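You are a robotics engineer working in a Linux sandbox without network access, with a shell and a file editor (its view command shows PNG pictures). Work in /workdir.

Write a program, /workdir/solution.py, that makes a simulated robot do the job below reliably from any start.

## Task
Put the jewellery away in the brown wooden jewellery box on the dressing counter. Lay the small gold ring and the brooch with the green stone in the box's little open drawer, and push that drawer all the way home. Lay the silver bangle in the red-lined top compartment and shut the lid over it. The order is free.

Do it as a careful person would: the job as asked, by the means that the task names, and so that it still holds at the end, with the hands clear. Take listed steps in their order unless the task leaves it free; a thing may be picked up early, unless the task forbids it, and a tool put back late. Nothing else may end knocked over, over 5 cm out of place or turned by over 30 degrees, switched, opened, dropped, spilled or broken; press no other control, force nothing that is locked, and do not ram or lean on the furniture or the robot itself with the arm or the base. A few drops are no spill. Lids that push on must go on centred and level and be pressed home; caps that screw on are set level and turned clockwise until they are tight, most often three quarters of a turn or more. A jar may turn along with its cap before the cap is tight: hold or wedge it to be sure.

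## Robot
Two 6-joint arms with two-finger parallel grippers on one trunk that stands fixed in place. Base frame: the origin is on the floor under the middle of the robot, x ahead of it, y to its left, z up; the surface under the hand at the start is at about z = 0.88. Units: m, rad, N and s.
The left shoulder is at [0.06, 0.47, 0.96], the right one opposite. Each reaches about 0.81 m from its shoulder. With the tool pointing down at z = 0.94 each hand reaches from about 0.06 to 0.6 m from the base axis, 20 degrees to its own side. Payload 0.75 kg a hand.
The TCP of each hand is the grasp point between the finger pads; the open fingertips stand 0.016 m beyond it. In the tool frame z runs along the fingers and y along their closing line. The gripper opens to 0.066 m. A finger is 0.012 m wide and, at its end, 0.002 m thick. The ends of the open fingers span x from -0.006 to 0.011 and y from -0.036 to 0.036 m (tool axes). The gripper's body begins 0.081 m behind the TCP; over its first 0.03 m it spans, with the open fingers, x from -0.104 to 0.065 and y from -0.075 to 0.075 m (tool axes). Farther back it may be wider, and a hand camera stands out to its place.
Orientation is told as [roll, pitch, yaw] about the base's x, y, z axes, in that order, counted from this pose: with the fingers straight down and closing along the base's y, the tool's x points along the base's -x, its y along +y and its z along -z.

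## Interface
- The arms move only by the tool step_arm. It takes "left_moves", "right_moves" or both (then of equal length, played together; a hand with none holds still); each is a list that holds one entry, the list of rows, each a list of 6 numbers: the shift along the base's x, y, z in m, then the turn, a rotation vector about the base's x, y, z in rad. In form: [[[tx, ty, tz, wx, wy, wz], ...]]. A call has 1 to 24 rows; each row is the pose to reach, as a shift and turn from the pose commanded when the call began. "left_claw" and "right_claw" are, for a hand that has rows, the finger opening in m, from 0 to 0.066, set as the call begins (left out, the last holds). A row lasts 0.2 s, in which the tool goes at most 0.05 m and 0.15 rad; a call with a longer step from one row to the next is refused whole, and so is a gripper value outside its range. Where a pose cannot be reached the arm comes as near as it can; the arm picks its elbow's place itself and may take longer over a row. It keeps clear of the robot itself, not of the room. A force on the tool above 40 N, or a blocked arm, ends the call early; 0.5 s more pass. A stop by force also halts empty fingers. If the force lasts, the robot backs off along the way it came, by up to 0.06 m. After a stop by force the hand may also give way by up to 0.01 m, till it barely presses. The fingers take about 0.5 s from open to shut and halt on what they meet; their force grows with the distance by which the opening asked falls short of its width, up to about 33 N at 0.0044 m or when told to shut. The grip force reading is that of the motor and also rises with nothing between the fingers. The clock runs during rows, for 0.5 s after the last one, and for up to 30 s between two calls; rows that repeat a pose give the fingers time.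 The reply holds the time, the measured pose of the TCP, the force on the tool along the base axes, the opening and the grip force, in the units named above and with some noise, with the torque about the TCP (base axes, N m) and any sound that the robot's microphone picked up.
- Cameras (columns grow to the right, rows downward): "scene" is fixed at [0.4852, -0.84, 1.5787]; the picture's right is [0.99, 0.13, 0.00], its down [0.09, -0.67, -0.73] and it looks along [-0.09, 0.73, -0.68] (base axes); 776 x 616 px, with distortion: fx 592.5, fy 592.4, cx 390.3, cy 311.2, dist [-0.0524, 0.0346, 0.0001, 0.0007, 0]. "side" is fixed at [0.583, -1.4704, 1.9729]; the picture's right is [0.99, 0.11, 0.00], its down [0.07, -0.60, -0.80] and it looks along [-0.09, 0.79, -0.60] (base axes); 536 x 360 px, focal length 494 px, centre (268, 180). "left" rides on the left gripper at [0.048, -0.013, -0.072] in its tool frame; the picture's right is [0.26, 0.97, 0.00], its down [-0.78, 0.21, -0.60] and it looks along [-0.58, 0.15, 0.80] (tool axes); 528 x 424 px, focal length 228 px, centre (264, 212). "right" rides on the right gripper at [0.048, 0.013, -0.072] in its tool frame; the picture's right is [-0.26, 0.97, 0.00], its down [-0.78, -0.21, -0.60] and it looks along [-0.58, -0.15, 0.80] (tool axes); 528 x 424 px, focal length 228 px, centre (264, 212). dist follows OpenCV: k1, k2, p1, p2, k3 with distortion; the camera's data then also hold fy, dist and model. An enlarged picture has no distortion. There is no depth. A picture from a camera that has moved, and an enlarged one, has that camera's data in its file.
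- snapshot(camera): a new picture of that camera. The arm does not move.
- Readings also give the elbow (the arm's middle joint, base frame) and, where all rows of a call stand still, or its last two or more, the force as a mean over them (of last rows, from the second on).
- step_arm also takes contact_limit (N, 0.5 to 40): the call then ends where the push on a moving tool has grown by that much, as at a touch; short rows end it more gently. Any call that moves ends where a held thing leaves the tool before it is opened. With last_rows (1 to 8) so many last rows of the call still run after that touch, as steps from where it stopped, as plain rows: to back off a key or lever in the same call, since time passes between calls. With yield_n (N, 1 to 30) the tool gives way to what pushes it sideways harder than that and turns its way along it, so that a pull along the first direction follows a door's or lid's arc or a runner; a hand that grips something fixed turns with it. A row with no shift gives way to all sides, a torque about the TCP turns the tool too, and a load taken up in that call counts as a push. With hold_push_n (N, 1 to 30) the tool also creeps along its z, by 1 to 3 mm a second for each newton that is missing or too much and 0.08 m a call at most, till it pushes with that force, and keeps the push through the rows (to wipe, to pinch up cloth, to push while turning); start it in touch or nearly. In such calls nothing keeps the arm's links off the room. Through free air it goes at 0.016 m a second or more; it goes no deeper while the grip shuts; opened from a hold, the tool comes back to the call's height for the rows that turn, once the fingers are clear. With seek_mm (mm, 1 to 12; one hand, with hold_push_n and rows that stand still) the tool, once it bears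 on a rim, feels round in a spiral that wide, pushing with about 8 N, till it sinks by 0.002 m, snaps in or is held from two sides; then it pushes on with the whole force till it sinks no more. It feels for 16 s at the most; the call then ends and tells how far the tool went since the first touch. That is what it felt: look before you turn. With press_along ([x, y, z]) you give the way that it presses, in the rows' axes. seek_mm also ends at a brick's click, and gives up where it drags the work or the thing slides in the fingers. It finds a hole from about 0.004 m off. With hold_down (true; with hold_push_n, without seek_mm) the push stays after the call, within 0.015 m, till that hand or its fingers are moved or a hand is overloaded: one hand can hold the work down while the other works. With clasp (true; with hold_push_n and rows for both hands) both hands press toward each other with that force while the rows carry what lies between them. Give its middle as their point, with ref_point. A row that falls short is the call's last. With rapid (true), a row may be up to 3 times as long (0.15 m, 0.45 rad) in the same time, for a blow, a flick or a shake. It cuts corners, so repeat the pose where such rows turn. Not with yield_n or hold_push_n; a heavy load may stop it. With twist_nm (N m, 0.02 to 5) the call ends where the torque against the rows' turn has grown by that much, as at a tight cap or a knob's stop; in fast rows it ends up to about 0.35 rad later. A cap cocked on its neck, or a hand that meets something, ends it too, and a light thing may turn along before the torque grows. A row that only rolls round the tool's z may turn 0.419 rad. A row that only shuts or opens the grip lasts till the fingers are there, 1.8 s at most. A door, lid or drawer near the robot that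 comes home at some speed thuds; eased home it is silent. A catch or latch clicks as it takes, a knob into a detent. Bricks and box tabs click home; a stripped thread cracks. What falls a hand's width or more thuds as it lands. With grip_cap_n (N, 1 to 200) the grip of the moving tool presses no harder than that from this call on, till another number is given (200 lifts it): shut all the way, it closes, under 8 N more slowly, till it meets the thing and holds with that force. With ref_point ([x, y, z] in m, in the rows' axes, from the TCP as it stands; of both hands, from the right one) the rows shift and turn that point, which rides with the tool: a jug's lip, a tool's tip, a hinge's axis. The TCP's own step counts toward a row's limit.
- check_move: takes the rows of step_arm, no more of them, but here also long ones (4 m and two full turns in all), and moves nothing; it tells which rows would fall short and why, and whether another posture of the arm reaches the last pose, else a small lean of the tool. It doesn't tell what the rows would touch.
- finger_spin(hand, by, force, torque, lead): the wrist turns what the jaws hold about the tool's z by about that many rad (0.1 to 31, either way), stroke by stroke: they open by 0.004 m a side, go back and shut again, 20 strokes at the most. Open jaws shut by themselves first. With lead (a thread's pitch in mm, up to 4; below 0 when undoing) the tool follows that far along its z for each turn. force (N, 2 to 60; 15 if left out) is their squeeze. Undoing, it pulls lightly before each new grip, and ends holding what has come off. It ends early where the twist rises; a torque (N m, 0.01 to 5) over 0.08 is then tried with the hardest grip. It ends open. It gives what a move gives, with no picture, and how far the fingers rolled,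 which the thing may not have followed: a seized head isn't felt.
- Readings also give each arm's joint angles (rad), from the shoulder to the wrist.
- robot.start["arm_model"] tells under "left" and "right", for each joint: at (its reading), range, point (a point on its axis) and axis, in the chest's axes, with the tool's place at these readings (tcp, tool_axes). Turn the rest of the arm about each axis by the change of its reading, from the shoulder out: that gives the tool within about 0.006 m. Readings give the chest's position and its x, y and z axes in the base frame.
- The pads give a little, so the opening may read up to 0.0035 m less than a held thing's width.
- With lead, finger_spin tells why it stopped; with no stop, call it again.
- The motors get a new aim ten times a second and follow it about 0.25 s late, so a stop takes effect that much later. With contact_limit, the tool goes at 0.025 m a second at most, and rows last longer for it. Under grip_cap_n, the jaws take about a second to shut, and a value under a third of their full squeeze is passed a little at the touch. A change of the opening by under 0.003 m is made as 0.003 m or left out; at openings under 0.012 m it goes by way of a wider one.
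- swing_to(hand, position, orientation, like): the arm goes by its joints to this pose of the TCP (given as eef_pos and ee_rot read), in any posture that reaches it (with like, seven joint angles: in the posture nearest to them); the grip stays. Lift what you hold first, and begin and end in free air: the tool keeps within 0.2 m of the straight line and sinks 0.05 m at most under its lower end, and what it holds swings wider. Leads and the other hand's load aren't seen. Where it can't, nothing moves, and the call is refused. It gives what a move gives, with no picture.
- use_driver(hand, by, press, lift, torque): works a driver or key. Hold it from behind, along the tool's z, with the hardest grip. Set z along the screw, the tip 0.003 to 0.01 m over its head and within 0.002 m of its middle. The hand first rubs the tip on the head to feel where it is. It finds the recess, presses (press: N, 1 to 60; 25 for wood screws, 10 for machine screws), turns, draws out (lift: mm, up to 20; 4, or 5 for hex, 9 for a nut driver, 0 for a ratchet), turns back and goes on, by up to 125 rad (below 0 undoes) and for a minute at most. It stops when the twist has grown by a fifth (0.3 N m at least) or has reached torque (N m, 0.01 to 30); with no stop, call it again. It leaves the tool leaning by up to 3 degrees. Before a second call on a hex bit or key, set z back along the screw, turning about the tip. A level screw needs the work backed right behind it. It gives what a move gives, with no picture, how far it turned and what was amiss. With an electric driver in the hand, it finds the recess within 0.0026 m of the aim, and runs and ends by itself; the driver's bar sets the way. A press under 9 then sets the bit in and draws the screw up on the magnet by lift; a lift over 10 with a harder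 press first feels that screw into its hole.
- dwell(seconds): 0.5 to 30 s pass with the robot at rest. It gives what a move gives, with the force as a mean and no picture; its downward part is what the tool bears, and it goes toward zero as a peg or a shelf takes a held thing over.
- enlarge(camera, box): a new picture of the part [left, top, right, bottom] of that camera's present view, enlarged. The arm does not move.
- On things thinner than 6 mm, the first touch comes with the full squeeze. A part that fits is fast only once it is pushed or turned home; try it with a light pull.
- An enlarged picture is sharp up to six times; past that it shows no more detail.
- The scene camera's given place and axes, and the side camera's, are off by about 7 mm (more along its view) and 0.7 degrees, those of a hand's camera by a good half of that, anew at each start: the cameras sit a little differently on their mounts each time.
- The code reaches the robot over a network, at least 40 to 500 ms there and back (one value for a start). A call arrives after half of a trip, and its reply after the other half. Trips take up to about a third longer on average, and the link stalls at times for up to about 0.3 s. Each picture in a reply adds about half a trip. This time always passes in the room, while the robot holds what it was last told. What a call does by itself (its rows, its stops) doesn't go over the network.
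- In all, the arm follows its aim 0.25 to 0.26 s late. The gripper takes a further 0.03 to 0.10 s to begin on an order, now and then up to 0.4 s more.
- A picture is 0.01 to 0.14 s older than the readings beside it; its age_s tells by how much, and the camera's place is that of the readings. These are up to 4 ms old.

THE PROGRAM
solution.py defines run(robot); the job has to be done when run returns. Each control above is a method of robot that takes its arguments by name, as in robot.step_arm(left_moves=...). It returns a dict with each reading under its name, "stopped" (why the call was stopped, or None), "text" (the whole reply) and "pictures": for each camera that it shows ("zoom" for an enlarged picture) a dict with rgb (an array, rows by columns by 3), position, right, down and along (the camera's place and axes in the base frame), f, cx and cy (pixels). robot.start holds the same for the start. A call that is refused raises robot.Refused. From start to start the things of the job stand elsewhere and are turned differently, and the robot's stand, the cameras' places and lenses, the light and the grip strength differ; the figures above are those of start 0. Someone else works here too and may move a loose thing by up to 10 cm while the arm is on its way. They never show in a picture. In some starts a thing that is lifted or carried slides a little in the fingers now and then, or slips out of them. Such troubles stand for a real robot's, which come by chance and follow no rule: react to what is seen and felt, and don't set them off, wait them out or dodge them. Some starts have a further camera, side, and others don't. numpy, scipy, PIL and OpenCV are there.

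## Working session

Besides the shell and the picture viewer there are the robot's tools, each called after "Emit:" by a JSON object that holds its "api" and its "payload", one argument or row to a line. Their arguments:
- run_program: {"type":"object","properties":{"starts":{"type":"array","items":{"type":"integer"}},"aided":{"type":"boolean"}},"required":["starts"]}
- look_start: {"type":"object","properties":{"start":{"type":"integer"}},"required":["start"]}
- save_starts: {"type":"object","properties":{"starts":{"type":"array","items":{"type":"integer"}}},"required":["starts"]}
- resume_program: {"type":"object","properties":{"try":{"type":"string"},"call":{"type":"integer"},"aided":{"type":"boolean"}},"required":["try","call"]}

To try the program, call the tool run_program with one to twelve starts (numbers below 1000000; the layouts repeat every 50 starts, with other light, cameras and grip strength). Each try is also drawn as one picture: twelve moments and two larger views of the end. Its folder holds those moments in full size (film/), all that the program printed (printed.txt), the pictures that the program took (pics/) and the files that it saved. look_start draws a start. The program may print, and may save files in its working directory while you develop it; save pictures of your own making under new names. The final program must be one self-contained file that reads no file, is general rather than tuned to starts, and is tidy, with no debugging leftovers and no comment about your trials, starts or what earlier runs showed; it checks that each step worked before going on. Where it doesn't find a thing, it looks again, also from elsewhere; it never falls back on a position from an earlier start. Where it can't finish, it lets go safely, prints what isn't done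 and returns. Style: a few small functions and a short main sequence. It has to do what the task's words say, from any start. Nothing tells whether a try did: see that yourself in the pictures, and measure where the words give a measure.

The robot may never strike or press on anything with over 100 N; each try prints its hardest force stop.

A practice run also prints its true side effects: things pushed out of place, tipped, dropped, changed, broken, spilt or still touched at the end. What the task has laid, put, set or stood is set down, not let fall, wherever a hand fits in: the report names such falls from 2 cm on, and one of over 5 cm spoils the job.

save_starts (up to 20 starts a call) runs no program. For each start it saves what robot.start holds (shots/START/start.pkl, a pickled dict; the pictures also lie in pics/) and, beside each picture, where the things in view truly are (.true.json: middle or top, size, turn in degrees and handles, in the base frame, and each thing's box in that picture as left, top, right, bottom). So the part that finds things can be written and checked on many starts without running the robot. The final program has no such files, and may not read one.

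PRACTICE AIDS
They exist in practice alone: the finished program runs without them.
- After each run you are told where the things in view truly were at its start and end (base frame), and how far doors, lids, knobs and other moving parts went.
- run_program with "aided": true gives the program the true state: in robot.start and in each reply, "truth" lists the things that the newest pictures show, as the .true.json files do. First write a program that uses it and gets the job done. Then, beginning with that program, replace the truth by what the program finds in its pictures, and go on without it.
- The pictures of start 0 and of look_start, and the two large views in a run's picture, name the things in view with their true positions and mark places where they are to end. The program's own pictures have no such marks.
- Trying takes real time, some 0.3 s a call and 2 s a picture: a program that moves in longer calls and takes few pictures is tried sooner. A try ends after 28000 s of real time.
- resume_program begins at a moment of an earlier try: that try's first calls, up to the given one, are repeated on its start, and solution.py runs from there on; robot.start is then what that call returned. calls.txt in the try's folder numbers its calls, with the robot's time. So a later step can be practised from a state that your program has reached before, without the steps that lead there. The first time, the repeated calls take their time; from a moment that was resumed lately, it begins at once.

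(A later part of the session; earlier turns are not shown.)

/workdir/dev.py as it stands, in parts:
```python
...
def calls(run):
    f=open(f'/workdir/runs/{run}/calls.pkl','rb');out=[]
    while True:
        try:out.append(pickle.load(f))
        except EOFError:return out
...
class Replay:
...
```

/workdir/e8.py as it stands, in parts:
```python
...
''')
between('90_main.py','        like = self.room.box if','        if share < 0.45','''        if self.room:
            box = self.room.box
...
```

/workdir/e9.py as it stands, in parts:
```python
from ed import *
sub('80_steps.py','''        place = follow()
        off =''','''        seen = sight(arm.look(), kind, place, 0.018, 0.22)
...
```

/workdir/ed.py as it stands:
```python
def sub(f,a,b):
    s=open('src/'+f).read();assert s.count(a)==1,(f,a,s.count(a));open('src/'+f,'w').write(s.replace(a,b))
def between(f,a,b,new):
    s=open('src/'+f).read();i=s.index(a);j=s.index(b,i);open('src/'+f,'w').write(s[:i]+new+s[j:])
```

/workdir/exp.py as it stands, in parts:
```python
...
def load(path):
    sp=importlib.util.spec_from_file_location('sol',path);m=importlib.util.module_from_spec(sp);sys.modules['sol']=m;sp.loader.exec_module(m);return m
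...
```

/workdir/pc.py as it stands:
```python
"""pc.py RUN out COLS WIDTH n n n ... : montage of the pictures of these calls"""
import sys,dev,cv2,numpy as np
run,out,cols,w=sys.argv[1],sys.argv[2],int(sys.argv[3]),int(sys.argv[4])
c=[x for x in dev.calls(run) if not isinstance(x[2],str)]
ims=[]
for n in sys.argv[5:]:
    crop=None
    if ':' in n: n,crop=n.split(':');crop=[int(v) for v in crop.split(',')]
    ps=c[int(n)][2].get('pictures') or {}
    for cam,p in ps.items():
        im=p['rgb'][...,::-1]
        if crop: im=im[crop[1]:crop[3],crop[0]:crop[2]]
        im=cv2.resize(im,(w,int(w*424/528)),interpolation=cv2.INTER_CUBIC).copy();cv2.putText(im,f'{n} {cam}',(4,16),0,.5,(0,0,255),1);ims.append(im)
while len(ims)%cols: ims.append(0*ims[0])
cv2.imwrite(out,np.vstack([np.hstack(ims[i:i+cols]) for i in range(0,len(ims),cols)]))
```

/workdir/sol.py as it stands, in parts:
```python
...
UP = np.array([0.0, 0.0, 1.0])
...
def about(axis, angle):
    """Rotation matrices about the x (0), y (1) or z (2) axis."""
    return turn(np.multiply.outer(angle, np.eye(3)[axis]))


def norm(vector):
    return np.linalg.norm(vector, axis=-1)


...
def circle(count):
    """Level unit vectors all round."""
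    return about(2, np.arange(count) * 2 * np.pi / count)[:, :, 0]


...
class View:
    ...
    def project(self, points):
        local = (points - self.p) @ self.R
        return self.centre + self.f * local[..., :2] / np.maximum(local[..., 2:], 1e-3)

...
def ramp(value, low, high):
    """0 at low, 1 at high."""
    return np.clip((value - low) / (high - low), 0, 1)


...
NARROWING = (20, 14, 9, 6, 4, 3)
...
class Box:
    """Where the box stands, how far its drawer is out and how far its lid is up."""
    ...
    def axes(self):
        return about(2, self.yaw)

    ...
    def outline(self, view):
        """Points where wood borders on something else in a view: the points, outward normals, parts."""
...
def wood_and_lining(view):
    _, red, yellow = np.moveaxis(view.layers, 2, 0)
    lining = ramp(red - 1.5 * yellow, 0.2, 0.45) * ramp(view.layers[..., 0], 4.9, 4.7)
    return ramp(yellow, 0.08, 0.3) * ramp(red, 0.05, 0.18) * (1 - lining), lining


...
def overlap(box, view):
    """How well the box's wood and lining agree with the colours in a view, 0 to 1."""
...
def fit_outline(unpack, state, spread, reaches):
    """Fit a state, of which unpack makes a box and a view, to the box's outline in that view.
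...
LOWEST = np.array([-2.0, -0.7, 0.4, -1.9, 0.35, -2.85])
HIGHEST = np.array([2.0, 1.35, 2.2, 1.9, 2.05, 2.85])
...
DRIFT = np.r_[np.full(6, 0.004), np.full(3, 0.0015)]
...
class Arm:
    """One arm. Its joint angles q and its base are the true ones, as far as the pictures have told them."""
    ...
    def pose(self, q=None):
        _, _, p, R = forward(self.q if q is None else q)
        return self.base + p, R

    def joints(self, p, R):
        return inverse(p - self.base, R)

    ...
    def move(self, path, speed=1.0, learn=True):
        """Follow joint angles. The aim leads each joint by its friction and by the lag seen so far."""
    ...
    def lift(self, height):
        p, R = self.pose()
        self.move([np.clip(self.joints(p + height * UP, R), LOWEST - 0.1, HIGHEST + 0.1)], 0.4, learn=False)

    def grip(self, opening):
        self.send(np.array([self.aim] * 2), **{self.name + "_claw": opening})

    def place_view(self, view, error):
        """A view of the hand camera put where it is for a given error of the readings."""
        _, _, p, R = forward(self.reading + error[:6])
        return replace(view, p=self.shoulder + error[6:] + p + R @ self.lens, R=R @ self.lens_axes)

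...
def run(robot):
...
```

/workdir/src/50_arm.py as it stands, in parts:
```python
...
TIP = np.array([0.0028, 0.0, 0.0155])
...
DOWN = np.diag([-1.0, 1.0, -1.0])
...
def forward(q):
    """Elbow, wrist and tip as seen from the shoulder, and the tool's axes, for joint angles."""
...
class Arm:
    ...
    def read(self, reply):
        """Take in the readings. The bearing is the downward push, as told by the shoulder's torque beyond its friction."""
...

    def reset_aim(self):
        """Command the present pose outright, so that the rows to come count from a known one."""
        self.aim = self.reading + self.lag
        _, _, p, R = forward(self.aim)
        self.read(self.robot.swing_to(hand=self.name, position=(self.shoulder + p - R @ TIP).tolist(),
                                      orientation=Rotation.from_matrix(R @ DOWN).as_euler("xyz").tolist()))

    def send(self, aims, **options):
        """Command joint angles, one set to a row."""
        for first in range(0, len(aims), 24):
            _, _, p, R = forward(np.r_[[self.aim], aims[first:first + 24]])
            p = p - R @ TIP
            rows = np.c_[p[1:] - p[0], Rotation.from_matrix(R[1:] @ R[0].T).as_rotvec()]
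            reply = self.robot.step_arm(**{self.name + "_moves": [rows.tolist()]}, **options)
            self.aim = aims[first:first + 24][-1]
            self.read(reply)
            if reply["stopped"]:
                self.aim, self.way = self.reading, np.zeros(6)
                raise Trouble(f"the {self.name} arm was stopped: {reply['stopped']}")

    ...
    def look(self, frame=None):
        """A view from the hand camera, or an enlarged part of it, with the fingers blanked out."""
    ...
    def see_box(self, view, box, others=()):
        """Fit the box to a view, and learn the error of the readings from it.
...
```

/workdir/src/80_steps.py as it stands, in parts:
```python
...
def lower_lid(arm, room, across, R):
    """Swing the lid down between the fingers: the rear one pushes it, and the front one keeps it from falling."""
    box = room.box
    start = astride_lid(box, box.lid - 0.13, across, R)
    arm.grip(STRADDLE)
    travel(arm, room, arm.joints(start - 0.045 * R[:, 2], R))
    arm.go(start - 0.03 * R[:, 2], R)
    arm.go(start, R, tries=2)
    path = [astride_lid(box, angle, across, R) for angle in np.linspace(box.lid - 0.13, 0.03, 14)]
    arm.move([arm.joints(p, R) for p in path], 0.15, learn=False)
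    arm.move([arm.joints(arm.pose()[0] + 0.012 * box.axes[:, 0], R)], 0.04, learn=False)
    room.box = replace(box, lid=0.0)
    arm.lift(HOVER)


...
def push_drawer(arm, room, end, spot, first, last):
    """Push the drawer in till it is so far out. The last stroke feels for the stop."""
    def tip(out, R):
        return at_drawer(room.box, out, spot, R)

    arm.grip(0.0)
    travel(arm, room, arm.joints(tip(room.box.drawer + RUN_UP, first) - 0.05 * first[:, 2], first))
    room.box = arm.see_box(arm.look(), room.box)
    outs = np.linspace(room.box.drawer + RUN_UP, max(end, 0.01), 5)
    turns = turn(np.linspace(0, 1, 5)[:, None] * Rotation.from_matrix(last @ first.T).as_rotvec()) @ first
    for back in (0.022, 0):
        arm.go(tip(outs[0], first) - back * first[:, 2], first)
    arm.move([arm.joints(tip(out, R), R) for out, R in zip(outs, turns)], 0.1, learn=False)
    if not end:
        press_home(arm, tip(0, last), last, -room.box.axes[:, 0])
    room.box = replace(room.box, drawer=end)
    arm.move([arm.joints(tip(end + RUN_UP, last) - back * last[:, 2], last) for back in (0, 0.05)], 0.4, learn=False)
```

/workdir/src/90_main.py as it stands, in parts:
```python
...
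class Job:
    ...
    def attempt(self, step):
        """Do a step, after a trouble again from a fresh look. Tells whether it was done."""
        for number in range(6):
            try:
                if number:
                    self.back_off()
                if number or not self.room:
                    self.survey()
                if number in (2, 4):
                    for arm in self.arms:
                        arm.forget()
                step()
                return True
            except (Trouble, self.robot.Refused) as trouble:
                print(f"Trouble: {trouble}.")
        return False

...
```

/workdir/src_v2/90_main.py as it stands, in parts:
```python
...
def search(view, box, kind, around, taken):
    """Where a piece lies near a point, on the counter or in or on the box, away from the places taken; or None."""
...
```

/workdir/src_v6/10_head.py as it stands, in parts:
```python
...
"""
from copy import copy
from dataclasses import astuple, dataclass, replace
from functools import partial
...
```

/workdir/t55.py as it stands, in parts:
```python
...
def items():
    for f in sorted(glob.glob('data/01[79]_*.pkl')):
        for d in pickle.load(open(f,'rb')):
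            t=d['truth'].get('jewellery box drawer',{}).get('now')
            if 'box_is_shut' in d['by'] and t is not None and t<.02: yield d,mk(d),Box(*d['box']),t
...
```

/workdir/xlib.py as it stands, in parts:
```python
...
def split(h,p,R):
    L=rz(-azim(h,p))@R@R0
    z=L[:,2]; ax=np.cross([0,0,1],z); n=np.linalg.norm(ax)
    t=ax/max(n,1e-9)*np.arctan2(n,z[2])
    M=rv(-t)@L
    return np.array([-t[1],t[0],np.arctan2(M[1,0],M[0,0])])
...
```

```bash
cd /workdir; sed -n '/^363 /,$p' runs/020_start20/trace.txt | cut -c1-220; sed -n '/^205 /,/^226 /p' runs/020_start20/trace.txt | cut -c1-180 | tail -22; python pc.py 020_start20 v/a.png 3 520 256 325 332 358 365 244
```

```text
363 781.4     grip 0.0 14.9
364 783.4     mv r 8 tip [296.2 117.1 922. ] e [-0.8  0.2 -8.7] F [ -5. -14.  -3.] bear -10.9 bend 1.09
365 783.4   see_box r [0.6, 0.34, 0.35] dtip [-0.4  1.2  0.8] [403.5 179. ] yaw 201.7 drawer 25.7 lid 0.3 T [413. 191.] 201.0 0.0293 -0.0
366 785.6     mv r 1 tip [304.4 133.8 910.5] e [-0.5  0.9  0.3] F [ -9. -22.   1.] bear -8.0 bend 1.00
367 786.6     mv r 1 tip [311.2 148.4 894.1] e [-0.4  2.1 -0.1] F [-11. -24.  -1.] bear -9.5 bend 0.92
368 790.0     mv r 5 tip [330.  154.2 894. ] e [-2.7 -0.6 -0.1] F [-14. -29.  -1.] bear -10.5 bend 0.81
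369 790.8     mv r 1 tip [332.  155.1 893.7] e [-2.6 -0.4 -0.4] F [-14. -29.   0.] bear -8.9 bend 0.80
370 791.6     mv r 1 tip [333.  155.8 894.1] e [-3.4 -0.4 -0.1] F [-16. -28.  -0.] bear -9.2 bend 0.79
371 792.4     mv r 1 tip [334.6 156.4 894. ] e [-3.7 -0.5 -0.2] F [-14. -28.  -0.] bear -9.3 bend 0.78
372 793.2     mv r 1 tip [336.8 157.  893.9] e [-3.3 -0.7 -0.2] F [-14. -29.  -0.] bear -9.5 bend 0.77
373 794.0     mv r 1 tip [338.4 157.6 893.9] e [-3.6 -0.8 -0.2] F [-15. -28.   0.] bear -8.5 bend 0.75
374 794.8     mv r 1 tip [340.9 159.2 893.6] e [-2.9  0.  -0.5] F [-14. -29.   0.] bear -8.8 bend 0.73
375 795.5     mv r 1 tip [342.5 160.  893.6] e [-3.2  0.1 -0.5] F [-15. -29.   1.] bear -8.4 bend 0.72
376 796.3     mv r 1 tip [343.9 160.6 893.6] e [-3.6 -0.1 -0.5] F [-17. -32.   0.] bear -8.8 bend 0.71
377 797.4 TROUBLE in send the right arm was stopped: stopped in row 1 (right hand): the force on the tool passed its limit at 40 N (the readings are from after the stop); the commanded pose is now the measured one
379 799.3     mv r 1 tip [342.9 160.1 915.8] e [ -0.3  -1.6 -10.4] F [-1. -3. -9.] bear -15.3 bend 0.64
381 810.8     mv r 69 tip [ 146.3 -604.2 1092. ] e [0.3 2.2 3.4] F [ 6. -5.  8.] bear -25.3 bend 1.85
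382 815.2     mv l 32 tip [ 156.8  581.8 1088.6] e [ 0.  -5.1  0. ] F [4. 4. 6.] bear -27.0 bend 1.87
210 351.6     mv l 1 tip [387.7  28.5 899.2] e [ 0.9 -1.6 -1.5] F [ 15. -19.   1.] bear -5.5 bend 0.69
211 352.3     mv l 1 tip [386.2  29.7 897.3] e [-0.6 -0.4 -3.3] F [ 16. -22.   2.] bear -4.7 bend 0.70
212 353.1     mv l 1 tip [386.5  29.9 898.1] e [-0.3 -0.2 -2.5] F [ 16. -22.  -0.] bear -6.0 bend 0.70
213 353.1   sight ring [1.1 1.1 0. ] [(0.99, [388, 31, 885])] T [394.  44. 883.] tilt 0 
213 353.1   height 1.7 -> 0.3 moved [-0.2  0.2 -1.4]
213 353.1   sight ring [-0.2  0.3  0. ] [(0.99, [387, 30, 885])] T [394.  44. 883.] tilt 0 
214 354.1     mv l 1 tip [385.8  30.8 894.9] e [-1.5  0.1 -0.8] F [ 17. -23.   2.] bear -4.5 bend 0.71
215 354.9     mv l 1 tip [385.9  31.2 892.4] e [-1.5  0.5 -0.2] F [ 18. -24.   1.] bear -5.1 bend 0.73
216 355.7     mv l 1 tip [386.7  31.5 889.3] e [-0.6  0.8 -0.3] F [ 6. -7.  5.] bear -3.2 bend 0.74
217 356.6     mv l 1 tip [388.3  29.5 889. ] e [ 1.  -1.2  2.3] F [ 4. -7.  3.] bear -4.8 bend 0.74
218 357.4     mv l 1 tip [388.8  29.1 887.2] e [ 1.4 -1.6  3.5] F [ 5. -8.  5.] bear -2.9 bend 0.75
219 358.2     mv l 1 tip [388.2  30.1 884.1] e [ 0.8 -0.6  3.4] F [-3.  3.  0.] bear -7.7 bend 0.76
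220 358.9     mv l 1 tip [387.4  29.3 883.8] e [ 0.  -1.4  6.2] F [-4.  4.  2.] bear -7.1 bend 0.76
221 359.7     mv l 1 tip [387.6  29.2 883.5] e [ 0.3 -1.5  8.9] F [  6. -10.  13.] bear 5.4 bend 0.77
222 360.5     mv l 1 tip [387.5  29.2 883.7] e [-0.2  0.1  0.1] F [ 12. -17.  10.] bear 3.4 bend 0.78
222 360.5   touch off 0.9
223 360.5   sight ring [ 0.5 -0.2  0. ] [(0.98, [388, 30, 886])] T [394.  44. 883.] tilt 0 
224 361.8     grip 0.0222 20.8
225 363.2     mv l 1 tip [384.8  30.6 919.3] e [-0.6  0.4  0.7] F [ 0.  1. -9.] bear -16.8 bend 0.72
225 363.2 took [-1.3  0.  -2.2] 0.0222
225 363.2 LAY left [329.6 159.9 891. ] local [ 75.6 -10.   11. ] (yaw 15 roll 0 pitch -15) askew 9
226 368.8 TROUBLE in send the left arm was stopped: stopped in row 15 (left hand): the held thing left the tool; the commanded pose is now the measured one
```

View /workdir/v/a.png

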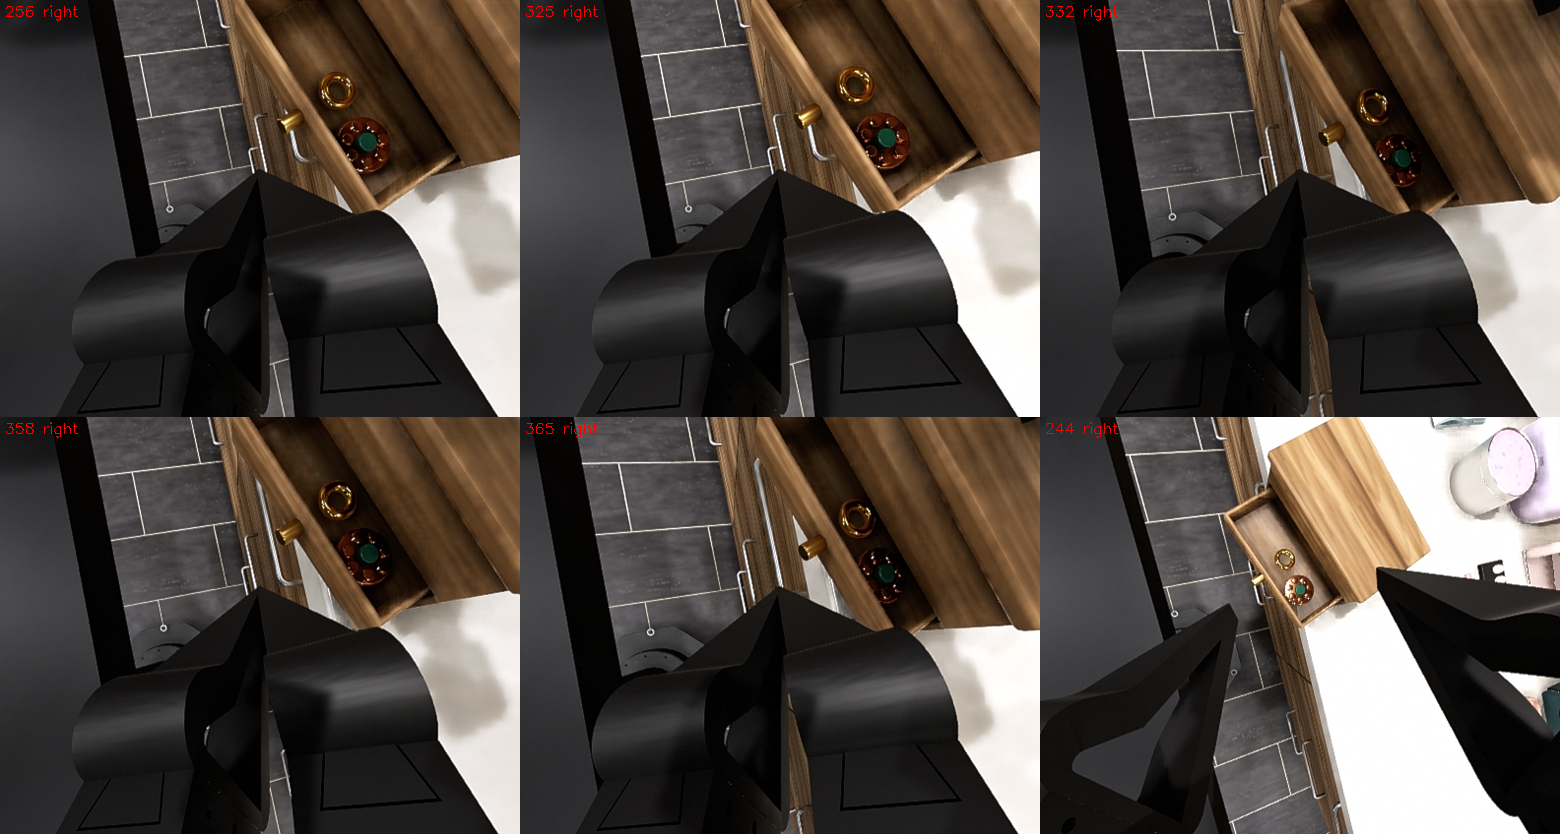

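```bash
cd /workdir; cat t34.py; cat dev.py | head -60; python - <<'EOF'
import sys;sys.path.insert(0,'.')
import dev,numpy as np
np.set_printoptions(precision=3,suppress=True,linewidth=200)
c=dev.calls('020_start24') if hasattr(dev,'calls') else None
print(type(c),len(c))
for i in range(134,140):
    x=c[i]
    print(i,[ (k if not isinstance(k,dict) else {a:(np.array(b).shape if isinstance(b,list) else b) for a,b in k.items() if a in('right_eef_pos','stopped','right_joint angles','right_moves','position','right_claw')}) for k in x][:3])
EOF
```

```text
"""replay a run with the CURRENT sol.py as far as calls match; print trace"""
import sys,dev,exp,tracer,os
sol=exp.load('sol.py');r=dev.Replay(sys.argv[1]);r.c=r.c[:int(sys.argv[2])+1]
os.makedirs('/tmp/rp',exist_ok=True);os.chdir('/tmp/rp')
tracer.install(sol,r,sys.stdout)
try: sol.run(r)
except dev.End as e: print('end',e)
"""development harness: logs every call so a run can be replayed offline"""
import pickle,zlib,time,numpy as np
class Logged:
    def __init__(s,robot):
        s._r=robot;s.start=robot.start;s.Refused=robot.Refused;s._f=open('calls.pkl','wb');s.n=0;s.last=robot.start;s.truth={}
        s._put('start',{},robot.start)
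    def _put(s,name,kw,o):
        pickle.dump((name,kw,o),s._f);s._f.flush()
        if isinstance(o,dict):
            if 'clock' in o: s.last=o
            for t in o.get('truth') or []: s.truth[t['name']]=t
    def __getattr__(s,name):
        f=getattr(s._r,name)
        def call(**kw):
            try:o=f(**kw)
            except s.Refused as e:
                s._put(name,kw,str(e));raise
            s.n+=1;s._put(name,kw,o);return o
        return call
def calls(run):
    f=open(f'/workdir/runs/{run}/calls.pkl','rb');out=[]
    while True:
        try:out.append(pickle.load(f))
        except EOFError:return out
class End(BaseException):pass
class Replay:
    class Refused(Exception):pass
    def __init__(s,run):
        s.c=calls(run);s.start=s.c[0][2];s.n=0;s.last=s.start;s.truth={t['name']:t for t in s.start.get('truth') or []}
    def __getattr__(s,name):
        def call(**kw):
            s.n+=1
            if s.n>=len(s.c) or s.c[s.n][0]!=name: raise End(f'{s.n} {name}')
            o=s.c[s.n][2]
            if isinstance(o,str): raise s.Refused(o)
            if 'clock' in o: s.last=o
            for t in o.get('truth') or []: s.truth[t['name']]=t
            return o
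        return call
<class 'list'> 198
134 ['step_arm', {'right_moves': (1, 2, 6), 'right_claw': 0.032}, {'stopped': None, 'right_eef_pos': (3,), 'right_joint angles': (7,)}]
135 ['step_arm', {'right_moves': (1, 4, 6)}, {'stopped': None, 'right_eef_pos': (3,), 'right_joint angles': (7,)}]
136 ['step_arm', {'right_moves': (1, 9, 6)}, {'stopped': 'stopped in row 3 (right hand): the force on the tool passed its limit at 40 N (the readings are from after the stop); the commanded pose is now the measured one', 'right_eef_pos': (3,), 'right_joint angles': (7,)}]
137 ['swing_to', {'position': (3,)}, {'stopped': None, 'right_eef_pos': (3,), 'right_joint angles': (7,)}]
138 ['step_arm', {'right_moves': (1, 6, 6)}, {'stopped': None, 'right_eef_pos': (3,), 'right_joint angles': (7,)}]
139 ['step_arm', {'right_moves': (1, 24, 6)}, {'stopped': None, 'right_eef_pos': (3,), 'right_joint angles': (7,)}]
```

```bash
cd /workdir; python - <<'EOF'
import sys;sys.path.insert(0,'.')
import dev,numpy as np
np.set_printoptions(precision=3,suppress=True,linewidth=200)
c=dev.calls('020_start24')
for i in range(134,140):
    n,k,o=c[i]
    print(i,n,np.array(o['right_eef_pos']),np.array(o['right_joint angles']),np.array(o['right_contact_force']))
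    if i in(136,138): print(np.array(k['right_moves'][0]))
EOF
```

```text
134 step_arm [0.343 0.048 0.918] [ 0.983  0.81   0.     0.812  0.267  1.37  -1.684] [-3.9 -4.3 -2.4]
135 step_arm [0.343 0.049 0.975] [ 0.983  0.838  0.     0.567  0.264  1.58  -1.628] [-19.5 -29.   -8.8]
136 step_arm [0.348 0.041 0.983] [ 0.981  0.81   0.     0.592  0.232  1.58  -1.702] [-19.8 -29.  -10.3]
[[ 0.005 -0.013  0.029  0.024 -0.064  0.055]
 [ 0.004 -0.019  0.041  0.024 -0.135  0.16 ]
 [ 0.001 -0.023  0.05   0.023 -0.205  0.269]
 [-0.002 -0.027  0.058  0.018 -0.274  0.379]
 [-0.006 -0.03   0.066  0.01  -0.341  0.491]
 [-0.01  -0.033  0.074  0.    -0.406  0.603]
 [-0.016 -0.035  0.083 -0.011 -0.471  0.715]
 [-0.024 -0.037  0.093 -0.021 -0.534  0.828]
 [-0.041 -0.04   0.114 -0.017 -0.604  0.937]]
137 swing_to [0.348 0.041 0.981] [ 0.981  0.812  0.     0.592  0.229  1.578 -1.7  ] [10.6 15.4  4.2]
138 step_arm [0.329 0.013 0.933] [ 0.979  0.951  0.     0.487  0.239  1.827 -1.639] [-16.  -25.6  -5.6]
[[-0.001 -0.001 -0.014 -0.033  0.024 -0.003]
 [-0.004 -0.006 -0.025 -0.078  0.055 -0.003]
 [-0.008 -0.011 -0.035 -0.123  0.087 -0.003]
 [-0.012 -0.016 -0.045 -0.168  0.117 -0.003]
 [-0.015 -0.021 -0.054 -0.214  0.147 -0.003]
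 [-0.019 -0.027 -0.063 -0.26   0.177 -0.003]]
139 step_arm [ 0.316 -0.577  1.067] [-0.405 -0.202  0.     1.775  0.01   1.674 -0.112] [13.  -4.4  6.4]
```

```bash
cd /workdir; cat > /tmp/e.py <<'EOF'
import sys; sys.path.insert(0,'/workdir')
from ed import *
between('50_arm.py','    def lift(self','    def grip(self','''    def lift(self, height):
        """Raise the tip straight up, or by the shoulder alone where that is out of reach."""
        p, R = self.pose()
        q = self.joints(p + height * UP, R)
        if np.minimum(q - LOWEST, HIGHEST - q).min() < -0.1:
            q = self.q - [0, height / norm((p - self.base)[:2]), 0, 0, 0, 0]
        self.move([q], 0.4, learn=False)

''')
EOF
python /tmp/e.py; sh build.sh
cat > t59.py <<'EOF'
"""close views in push_drawer: shares with wood-on-wood points left out"""
import sys,dev,exp,tracer,os,pickle,numpy as np,cv2
sol=exp.load('sol.py');r=dev.Replay('020_start20');r.c=r.c[:367]
os.makedirs('/tmp/rp',exist_ok=True);os.chdir('/tmp/rp')
keep=[];f=sol.Arm.see_box
def g(a,view,box,others=()):
    if not others: keep.append((r.n,a.name,view,box,a.error.copy(),a.spread.copy(),a.reading.copy(),a.lens.copy()))
    return f(a,view,box,others)
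sol.Arm.see_box=g
try: sol.run(r)
except dev.End as e: print('end',e)
pickle.dump(keep,open('/workdir/data/close20.pk','wb'));print([k[0] for k in keep])
EOF
time python t59.py; cat exp.py | head -20
```

```text
Trouble: the ring is not where it was.
Trouble: the left arm was stopped: stopped in row 15 (left hand): the held thing left the tool; the commanded pose is now the measured one.
Trouble: the right hand does not see the box where it was.
Trouble: the right hand does not see the box where it was.
Trouble: the right hand does not see the box where it was.
Trouble: the right hand does not see the box where it was.
end 367 step_arm
[63, 66, 144, 147, 256, 278, 303, 325, 332, 358, 365]
import sys; sys.path.insert(0,'/workdir')
import importlib.util,numpy as np,dev
def load(path):
    sp=importlib.util.spec_from_file_location('sol',path);m=importlib.util.module_from_spec(sp);sys.modules['sol']=m;sp.loader.exec_module(m);return m
def rebuild(run,n,robot):
    """replay an old run's own code up to call n, hand its Job the live robot"""
    sol=load(f'/workdir/runs/{run}/sol_used.py');r=dev.Replay(run);r.c=r.c[:n+1];J=[]
    init=sol.Job.__init__
    def i2(s,*a): init(s,*a);J.append(s)
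    sol.Job.__init__=i2
    try: sol.run(r)
    except dev.End: pass
    job=J[0];job.robot=robot
    for a in job.arms: a.robot=robot
    return sol,job
real	3m44.673s
user	4m4.138s
sys	0m7.071s
```

```bash
cd /workdir; cat > t60.py <<'EOF'
import sys,exp,pickle,numpy as np,cv2
sol=exp.load('sol.py');from sol import *
np.set_printoptions(precision=1,suppress=True)
K=pickle.load(open('data/close20.pk','rb'));ims=[]
for n,name,view,box,err,spread,reading,lens in K[4:]:
    a=Arm.__new__(Arm);a.side=-1;a.shoulder=np.array([.06,-.47,.96]);a.reading=reading;a.error=err;a.lens=lens;a.lens_axes=about(2,.2593)@about(1,-.6397)@about(2,np.pi/2)
    unpack=lambda s:(Box(*s[9:]),a.place_view(view,s[:9]))
    S=np.diag(np.r_[DRIFT,0.002,0.002,0.02,0.004,0.02]**2);S[:9,:9]+=spread
    st,sp,share=fit_outline(unpack,np.r_[err,box.state],S,NARROWING)
    p0=a.pose()[0];a.error=st[:9];b,v=unpack(st);ov=overlap(b,v)
    print(n,'share %.2f ov %.2f raw %.2f'%(share,ov,share/max(ramp(ov,.1,.55),1e-3)),(a.pose()[0]-p0)*1e3,'%.1f'%(b.drawer*1e3))
    wood=wood_and_lining(v)[0];im=(np.dstack([np.exp(v.layers[...,0])*.6+100*wood,np.exp(v.layers[...,0])*.6,np.exp(v.layers[...,0])*.6])[...,::-1]).clip(0,255).astype(np.uint8).copy()
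    for bb,vv,c in((box,a.place_view(view,err),(255,0,0)),(b,v,(0,255,0))):
        for p in vv.project(bb.outline(vv)[0]): cv2.circle(im,tuple(int(x) for x in p),1,c,-1)
    ims.append(im)
cv2.imwrite('v/a.png',np.vstack([np.hstack(ims[:3]),np.hstack(ims[3:6])]))
EOF
python t60.py
```

```text
256 share 0.39 ov 0.91 raw 0.39 [ 5.  -3.6 -0.3] 61.8
278 share 0.37 ov 0.90 raw 0.37 [ 5.4 -3.8  0.5] 62.0
303 share 0.38 ov 0.91 raw 0.38 [ 3.8 -3.3 -0.5] 61.5
325 share 0.47 ov 0.90 raw 0.47 [ 4.4 -4.1  0.1] 61.8
332 share 0.37 ov 0.80 raw 0.37 [0.3 0.1 0.2] 25.4
358 share 0.68 ov 0.84 raw 0.68 [-1.  -5.  -3.1] 35.7
365 share 0.60 ov 0.79 raw 0.60 [-0.4  1.2  0.8] 25.7
```

View /workdir/v/a.png

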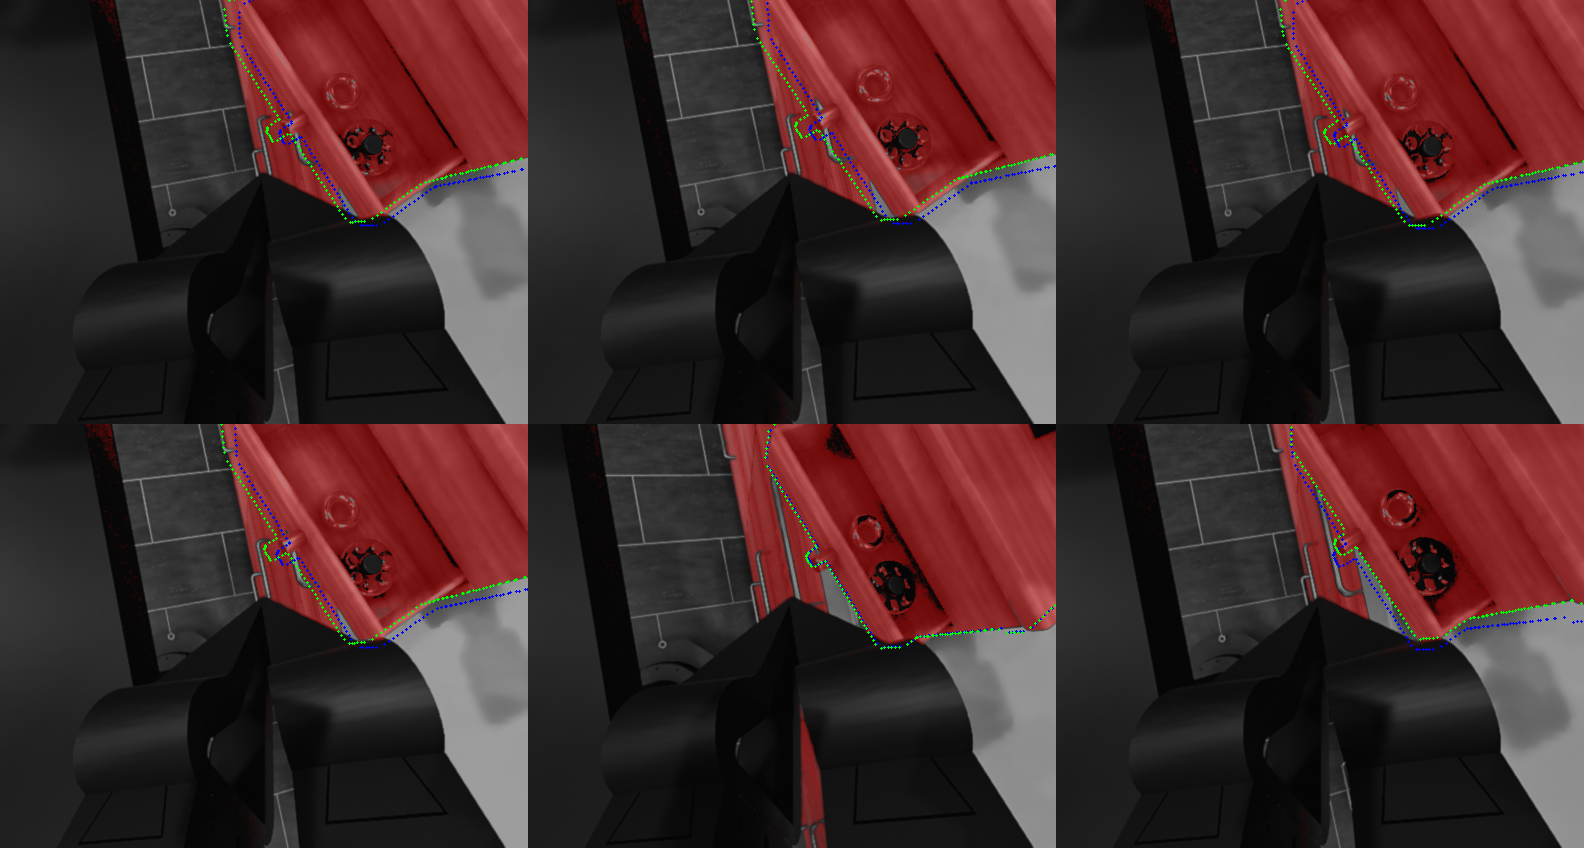

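```bash
cd /workdir; python - <<'EOF'
import glob,re,numpy as np
for f in sorted(glob.glob('runs/0{17,19,20}_*/trace.txt') or glob.glob('runs/017_*/trace.txt')+glob.glob('runs/019_*/trace.txt')+glob.glob('runs/020_*/trace.txt')):
    o=[];ctx=''
    for l in open(f):
        if ' LAY ' in l: ctx='L';k=0
        if ' DRAWER ' in l: ctx='D';k=0
        m=re.search(r'see_box (\w) \[([^\]]*)\] dtip \[([^\]]*)\]',l)
        if m:
            sh=[float(x) for x in m[2].split(',')];d=np.linalg.norm([float(x) for x in m[3].split()])
            if len(sh)<=3 and (max(sh)<0.65 or d>6): o.append('%s%s:%.2f/%.0fmm'%(ctx,l[:3].strip(),max(sh),d))
    if o: print(f[5:16],*o)
EOF
```

```text
017_start10 L42:0.91/18mm D264:0.51/1mm
017_start11 9:0.88/14mm L44:0.93/14mm
017_start12 L51:0.87/23mm L74:0.60/4mm L78:0.64/1mm D328:0.86/21mm
017_start13 L46:0.89/14mm
017_start19 9:0.88/18mm L43:0.90/11mm
017_start5/ 9:0.85/9mm L128:0.85/12mm
017_start6/ 9:0.95/12mm L43:0.96/20mm
017_start8/ 9:0.94/11mm L48:0.94/12mm
017_start9/ L42:0.93/9mm
019_start17 9:0.93/14mm L33:0.70/8mm L43:0.90/11mm L117:0.93/16mm L176:0.94/16mm
019_start18 10:0.92/8mm L148:0.62/1mm L151:0.50/0mm
019_start20 9:0.84/19mm L44:0.86/11mm L151:0.64/3mm L155:0.60/0mm
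019_start22 9:0.84/10mm L45:0.88/16mm
019_start23 9:0.93/13mm L52:0.92/16mm
019_start24 9:0.92/20mm L46:0.93/18mm D238:0.86/19mm D242:0.89/24mm D325:0.87/19mm D329:0.83/25mm
019_start25 9:0.91/23mm L48:0.96/30mm
019_start27 9:0.93/6mm L52:0.95/6mm
019_start30 L47:0.97/8mm
019_start34 9:0.90/8mm L45:0.90/7mm
019_start35 9:0.88/7mm L53:0.92/7mm D230:0.93/9mm D312:0.85/8mm
019_start37 9:0.97/12mm L46:0.97/8mm
020_start1/ L237:0.55/2mm
020_start16 L173:1.00/7mm
020_start20 D325:0.47/6mm D365:0.60/1mm
020_start34 D222:0.72/6mm
020_start7/ L67:0.61/0mm
```

```bash
cd /workdir; cat > /tmp/e.py <<'EOF'
import sys; sys.path.insert(0,'/workdir')
from ed import *
sub('10_head.py','from copy import copy\n','from contextlib import suppress\nfrom copy import copy\n')
sub('80_steps.py','''    room.box = arm.see_box(arm.look(), room.box)
    outs''','''    with suppress(Trouble):  # from so near, the drawer may not stand out against the counter's wooden front
        room.box = arm.see_box(arm.look(), room.box)
    outs''')
between('50_arm.py','    def reset_aim','    def send','''    def reset_aim(self):
        """Command the present pose outright, if the robot allows it, so that the rows to come count from a known one."""
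        _, _, p, R = forward(self.reading + self.lag)
        with suppress(self.robot.Refused):
            reply = self.robot.swing_to(hand=self.name, position=(self.shoulder + p - R @ TIP).tolist(),
                                        orientation=Rotation.from_matrix(R @ DOWN).as_euler("xyz").tolist())
            self.aim = self.reading + self.lag
            self.read(reply)

''')
sub('90_main.py','for number in range(6):','for number in range(8):')
sub('90_main.py','if number in (2, 4):','if number in (2, 4, 6):')
EOF
python /tmp/e.py; sh build.sh
python - <<'EOF'
import sys;sys.path.insert(0,'.')
import dev,numpy as np,glob,re
for f in sorted(glob.glob('runs/020_*')):
    L=open(f+'/trace.txt').read().split('\n');i=[k for k,l in enumerate(L) if ' LID ' in l][0];n0=int(L[i][:3]);c=dev.calls(f[5:]);o=[]
    for n in range(n0+3,n0+13):
        name,k,r=c[n]
        if name!='step_arm': continue
        t=[t for t in r.get('truth') or [] if t['name']=='jewellery box lid'];rows=len(list(k.values())[0][0])
        e=[re.search(r' e \[([^\]]*)\]',l)[1].split() for l in L if l.startswith('%3d '%n) and ' mv ' in l]
        o.append('%dr:%s%s%s'%(rows,t[0]['now'] if t else '?','!' if 'thud' in r['text'] else '','(z%s)'%e[0][2] if e else ''))
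    print(f[9:],L[i][10:],*o)
EOF
```

```text
start0 LID left 0.0 (yaw -47 roll 22 pitch -30) 2r:85.0(z-0.1) 2r:85.0(z-1.1) 24r:18.7 4r:-0.0!(z-1.3) 10r:-0.0(z-0.1) 4r:-0.0(z-3.9) 17r:-0.0(z-3.6) 2r:-0.0 19r:-0.0(z2.3)
start1 LID left 0.0 (yaw 73 roll -22 pitch 0) 12r:85.0(z-1.1) 2r:85.0(z-1.4) 2r:85.0(z0.1) 24r:2.1(z0.1) 15r:-0.0!(z2.3) 3r:-0.0(z2.4) 4r:-0.0(z2.) 2r:-0.0 11r:-0.0(z1.8)
start14 LID right 0.0 (yaw -60 roll 30 pitch 15) 11r:85.0(z-1.2) 1r:85.0(z0.2) 2r:85.0(z0.9) 22r:1.9(z2.4) 9r:-0.0!(z2.5) 3r:-0.0(z2.3) 2r:-0.0(z2.7) 2r:-0.0 8r:-0.0(z6.1)
start15 LID left 0.0 (yaw 180 roll 30 pitch 0) 10r:85.0(z-1.3) 2r:85.0(z0.3) 2r:85.0(z0.4) 23r:5.1(z2.7) 9r:-0.0!(z1.9) 3r:-0.0(z-0.1) 5r:-0.0(z2.8) 2r:-0.0 24r:-0.0
start16 LID right 0.0 (yaw 176 roll 22 pitch 38) 2r:85.0(z2.6) 2r:85.0(z-0.) 24r:8.1(z7.2) 14r:-0.0!(z-0.1) 3r:-0.0(z-4.) 5r:-0.0(z-2.1) 2r:-0.0 9r:-0.0(z1.7) 2r:-0.0
start17 LID right -0.05 (yaw -164 roll -30 pitch 30) 9r:85.0(z-0.3) 1r:85.0(z0.1) 2r:85.0(z-0.7) 23r:1.4(z0.7) 8r:-0.0(z1.4) 3r:-0.0(z0.7) 4r:-0.0(z0.3) 2r:-0.0 9r:-0.0(z3.1)
start20 LID left 0.0 (yaw -69 roll 22 pitch 0) 2r:85.0(z0.2) 2r:85.0(z0.3) 24r:6.0 1r:-0.0!(z1.) 16r:-0.0(z2.1) 3r:-0.0(z1.9) 3r:-0.0(z-1.1) 2r:-0.0 15r:-0.0(z5.2)
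start23 LID left 0.0 (yaw -22 roll -22 pitch 0) 2r:85.0(z0.3) 2r:85.0(z-0.3) 24r:3.3(z4.7) 17r:-0.0!(z0.9) 3r:-0.0(z1.) 4r:-0.0(z-1.7) 2r:-0.0 11r:-0.0(z5.4) 15r:-0.0(z1.7)
start24 LID left 0.0 (yaw 58 roll 22 pitch 30) 2r:85.0(z-1.6) 2r:85.0(z1.) 24r:3.0(z0.1) 10r:-0.0!(z-1.9) 3r:-0.0(z-2.6) 4r:-0.0(z-2.7) 2r:-0.0 16r:-0.0(z8.7) 11r:-0.0(z5.4)
start34 LID left 0.0 (yaw -87 roll 30 pitch -7) 2r:85.0(z-0.2) 2r:85.0(z0.4) 24r:7.5 1r:2.5(z2.) 17r:-0.0(z-0.7) 3r:-0.0(z-0.2) 5r:-0.0(z0.1) 2r:-0.0 22r:-0.0(z4.3)
start35 LID left 0.0 (yaw -159 roll -22 pitch 45) 12r:85.0(z-1.8) 2r:85.0(z-2.6) 2r:85.0(z-2.8) 23r:3.1(z3.1) 10r:-0.0!(z1.4) 4r:-0.0(z3.2) 7r:-0.0(z-1.2) 2r:-0.0 24r:-0.0
start7 LID left 0.0 (yaw -74 roll -22 pitch -7) 2r:85.0(z2.) 2r:85.0(z-0.1) 23r:1.3(z-0.1) 10r:-0.0(z-1.9) 3r:-0.0(z-4.1) 12r:-0.0(z-1.7) 2r:-0.0 24r:-0.0 2r:-0.0(z3.6)
```

```bash
cd /workdir; cat > /tmp/e.py <<'EOF'
import sys; sys.path.insert(0,'/workdir')
from ed import *
sub('80_steps.py','arm.pose()[0] + 0.012 * box.axes[:, 0], R)','arm.pose()[0] + box.axes @ [0.012, 0, -0.004], R)')
EOF
python /tmp/e.py; sh build.sh; python -c "import sol"
```

```text
(no output)
```

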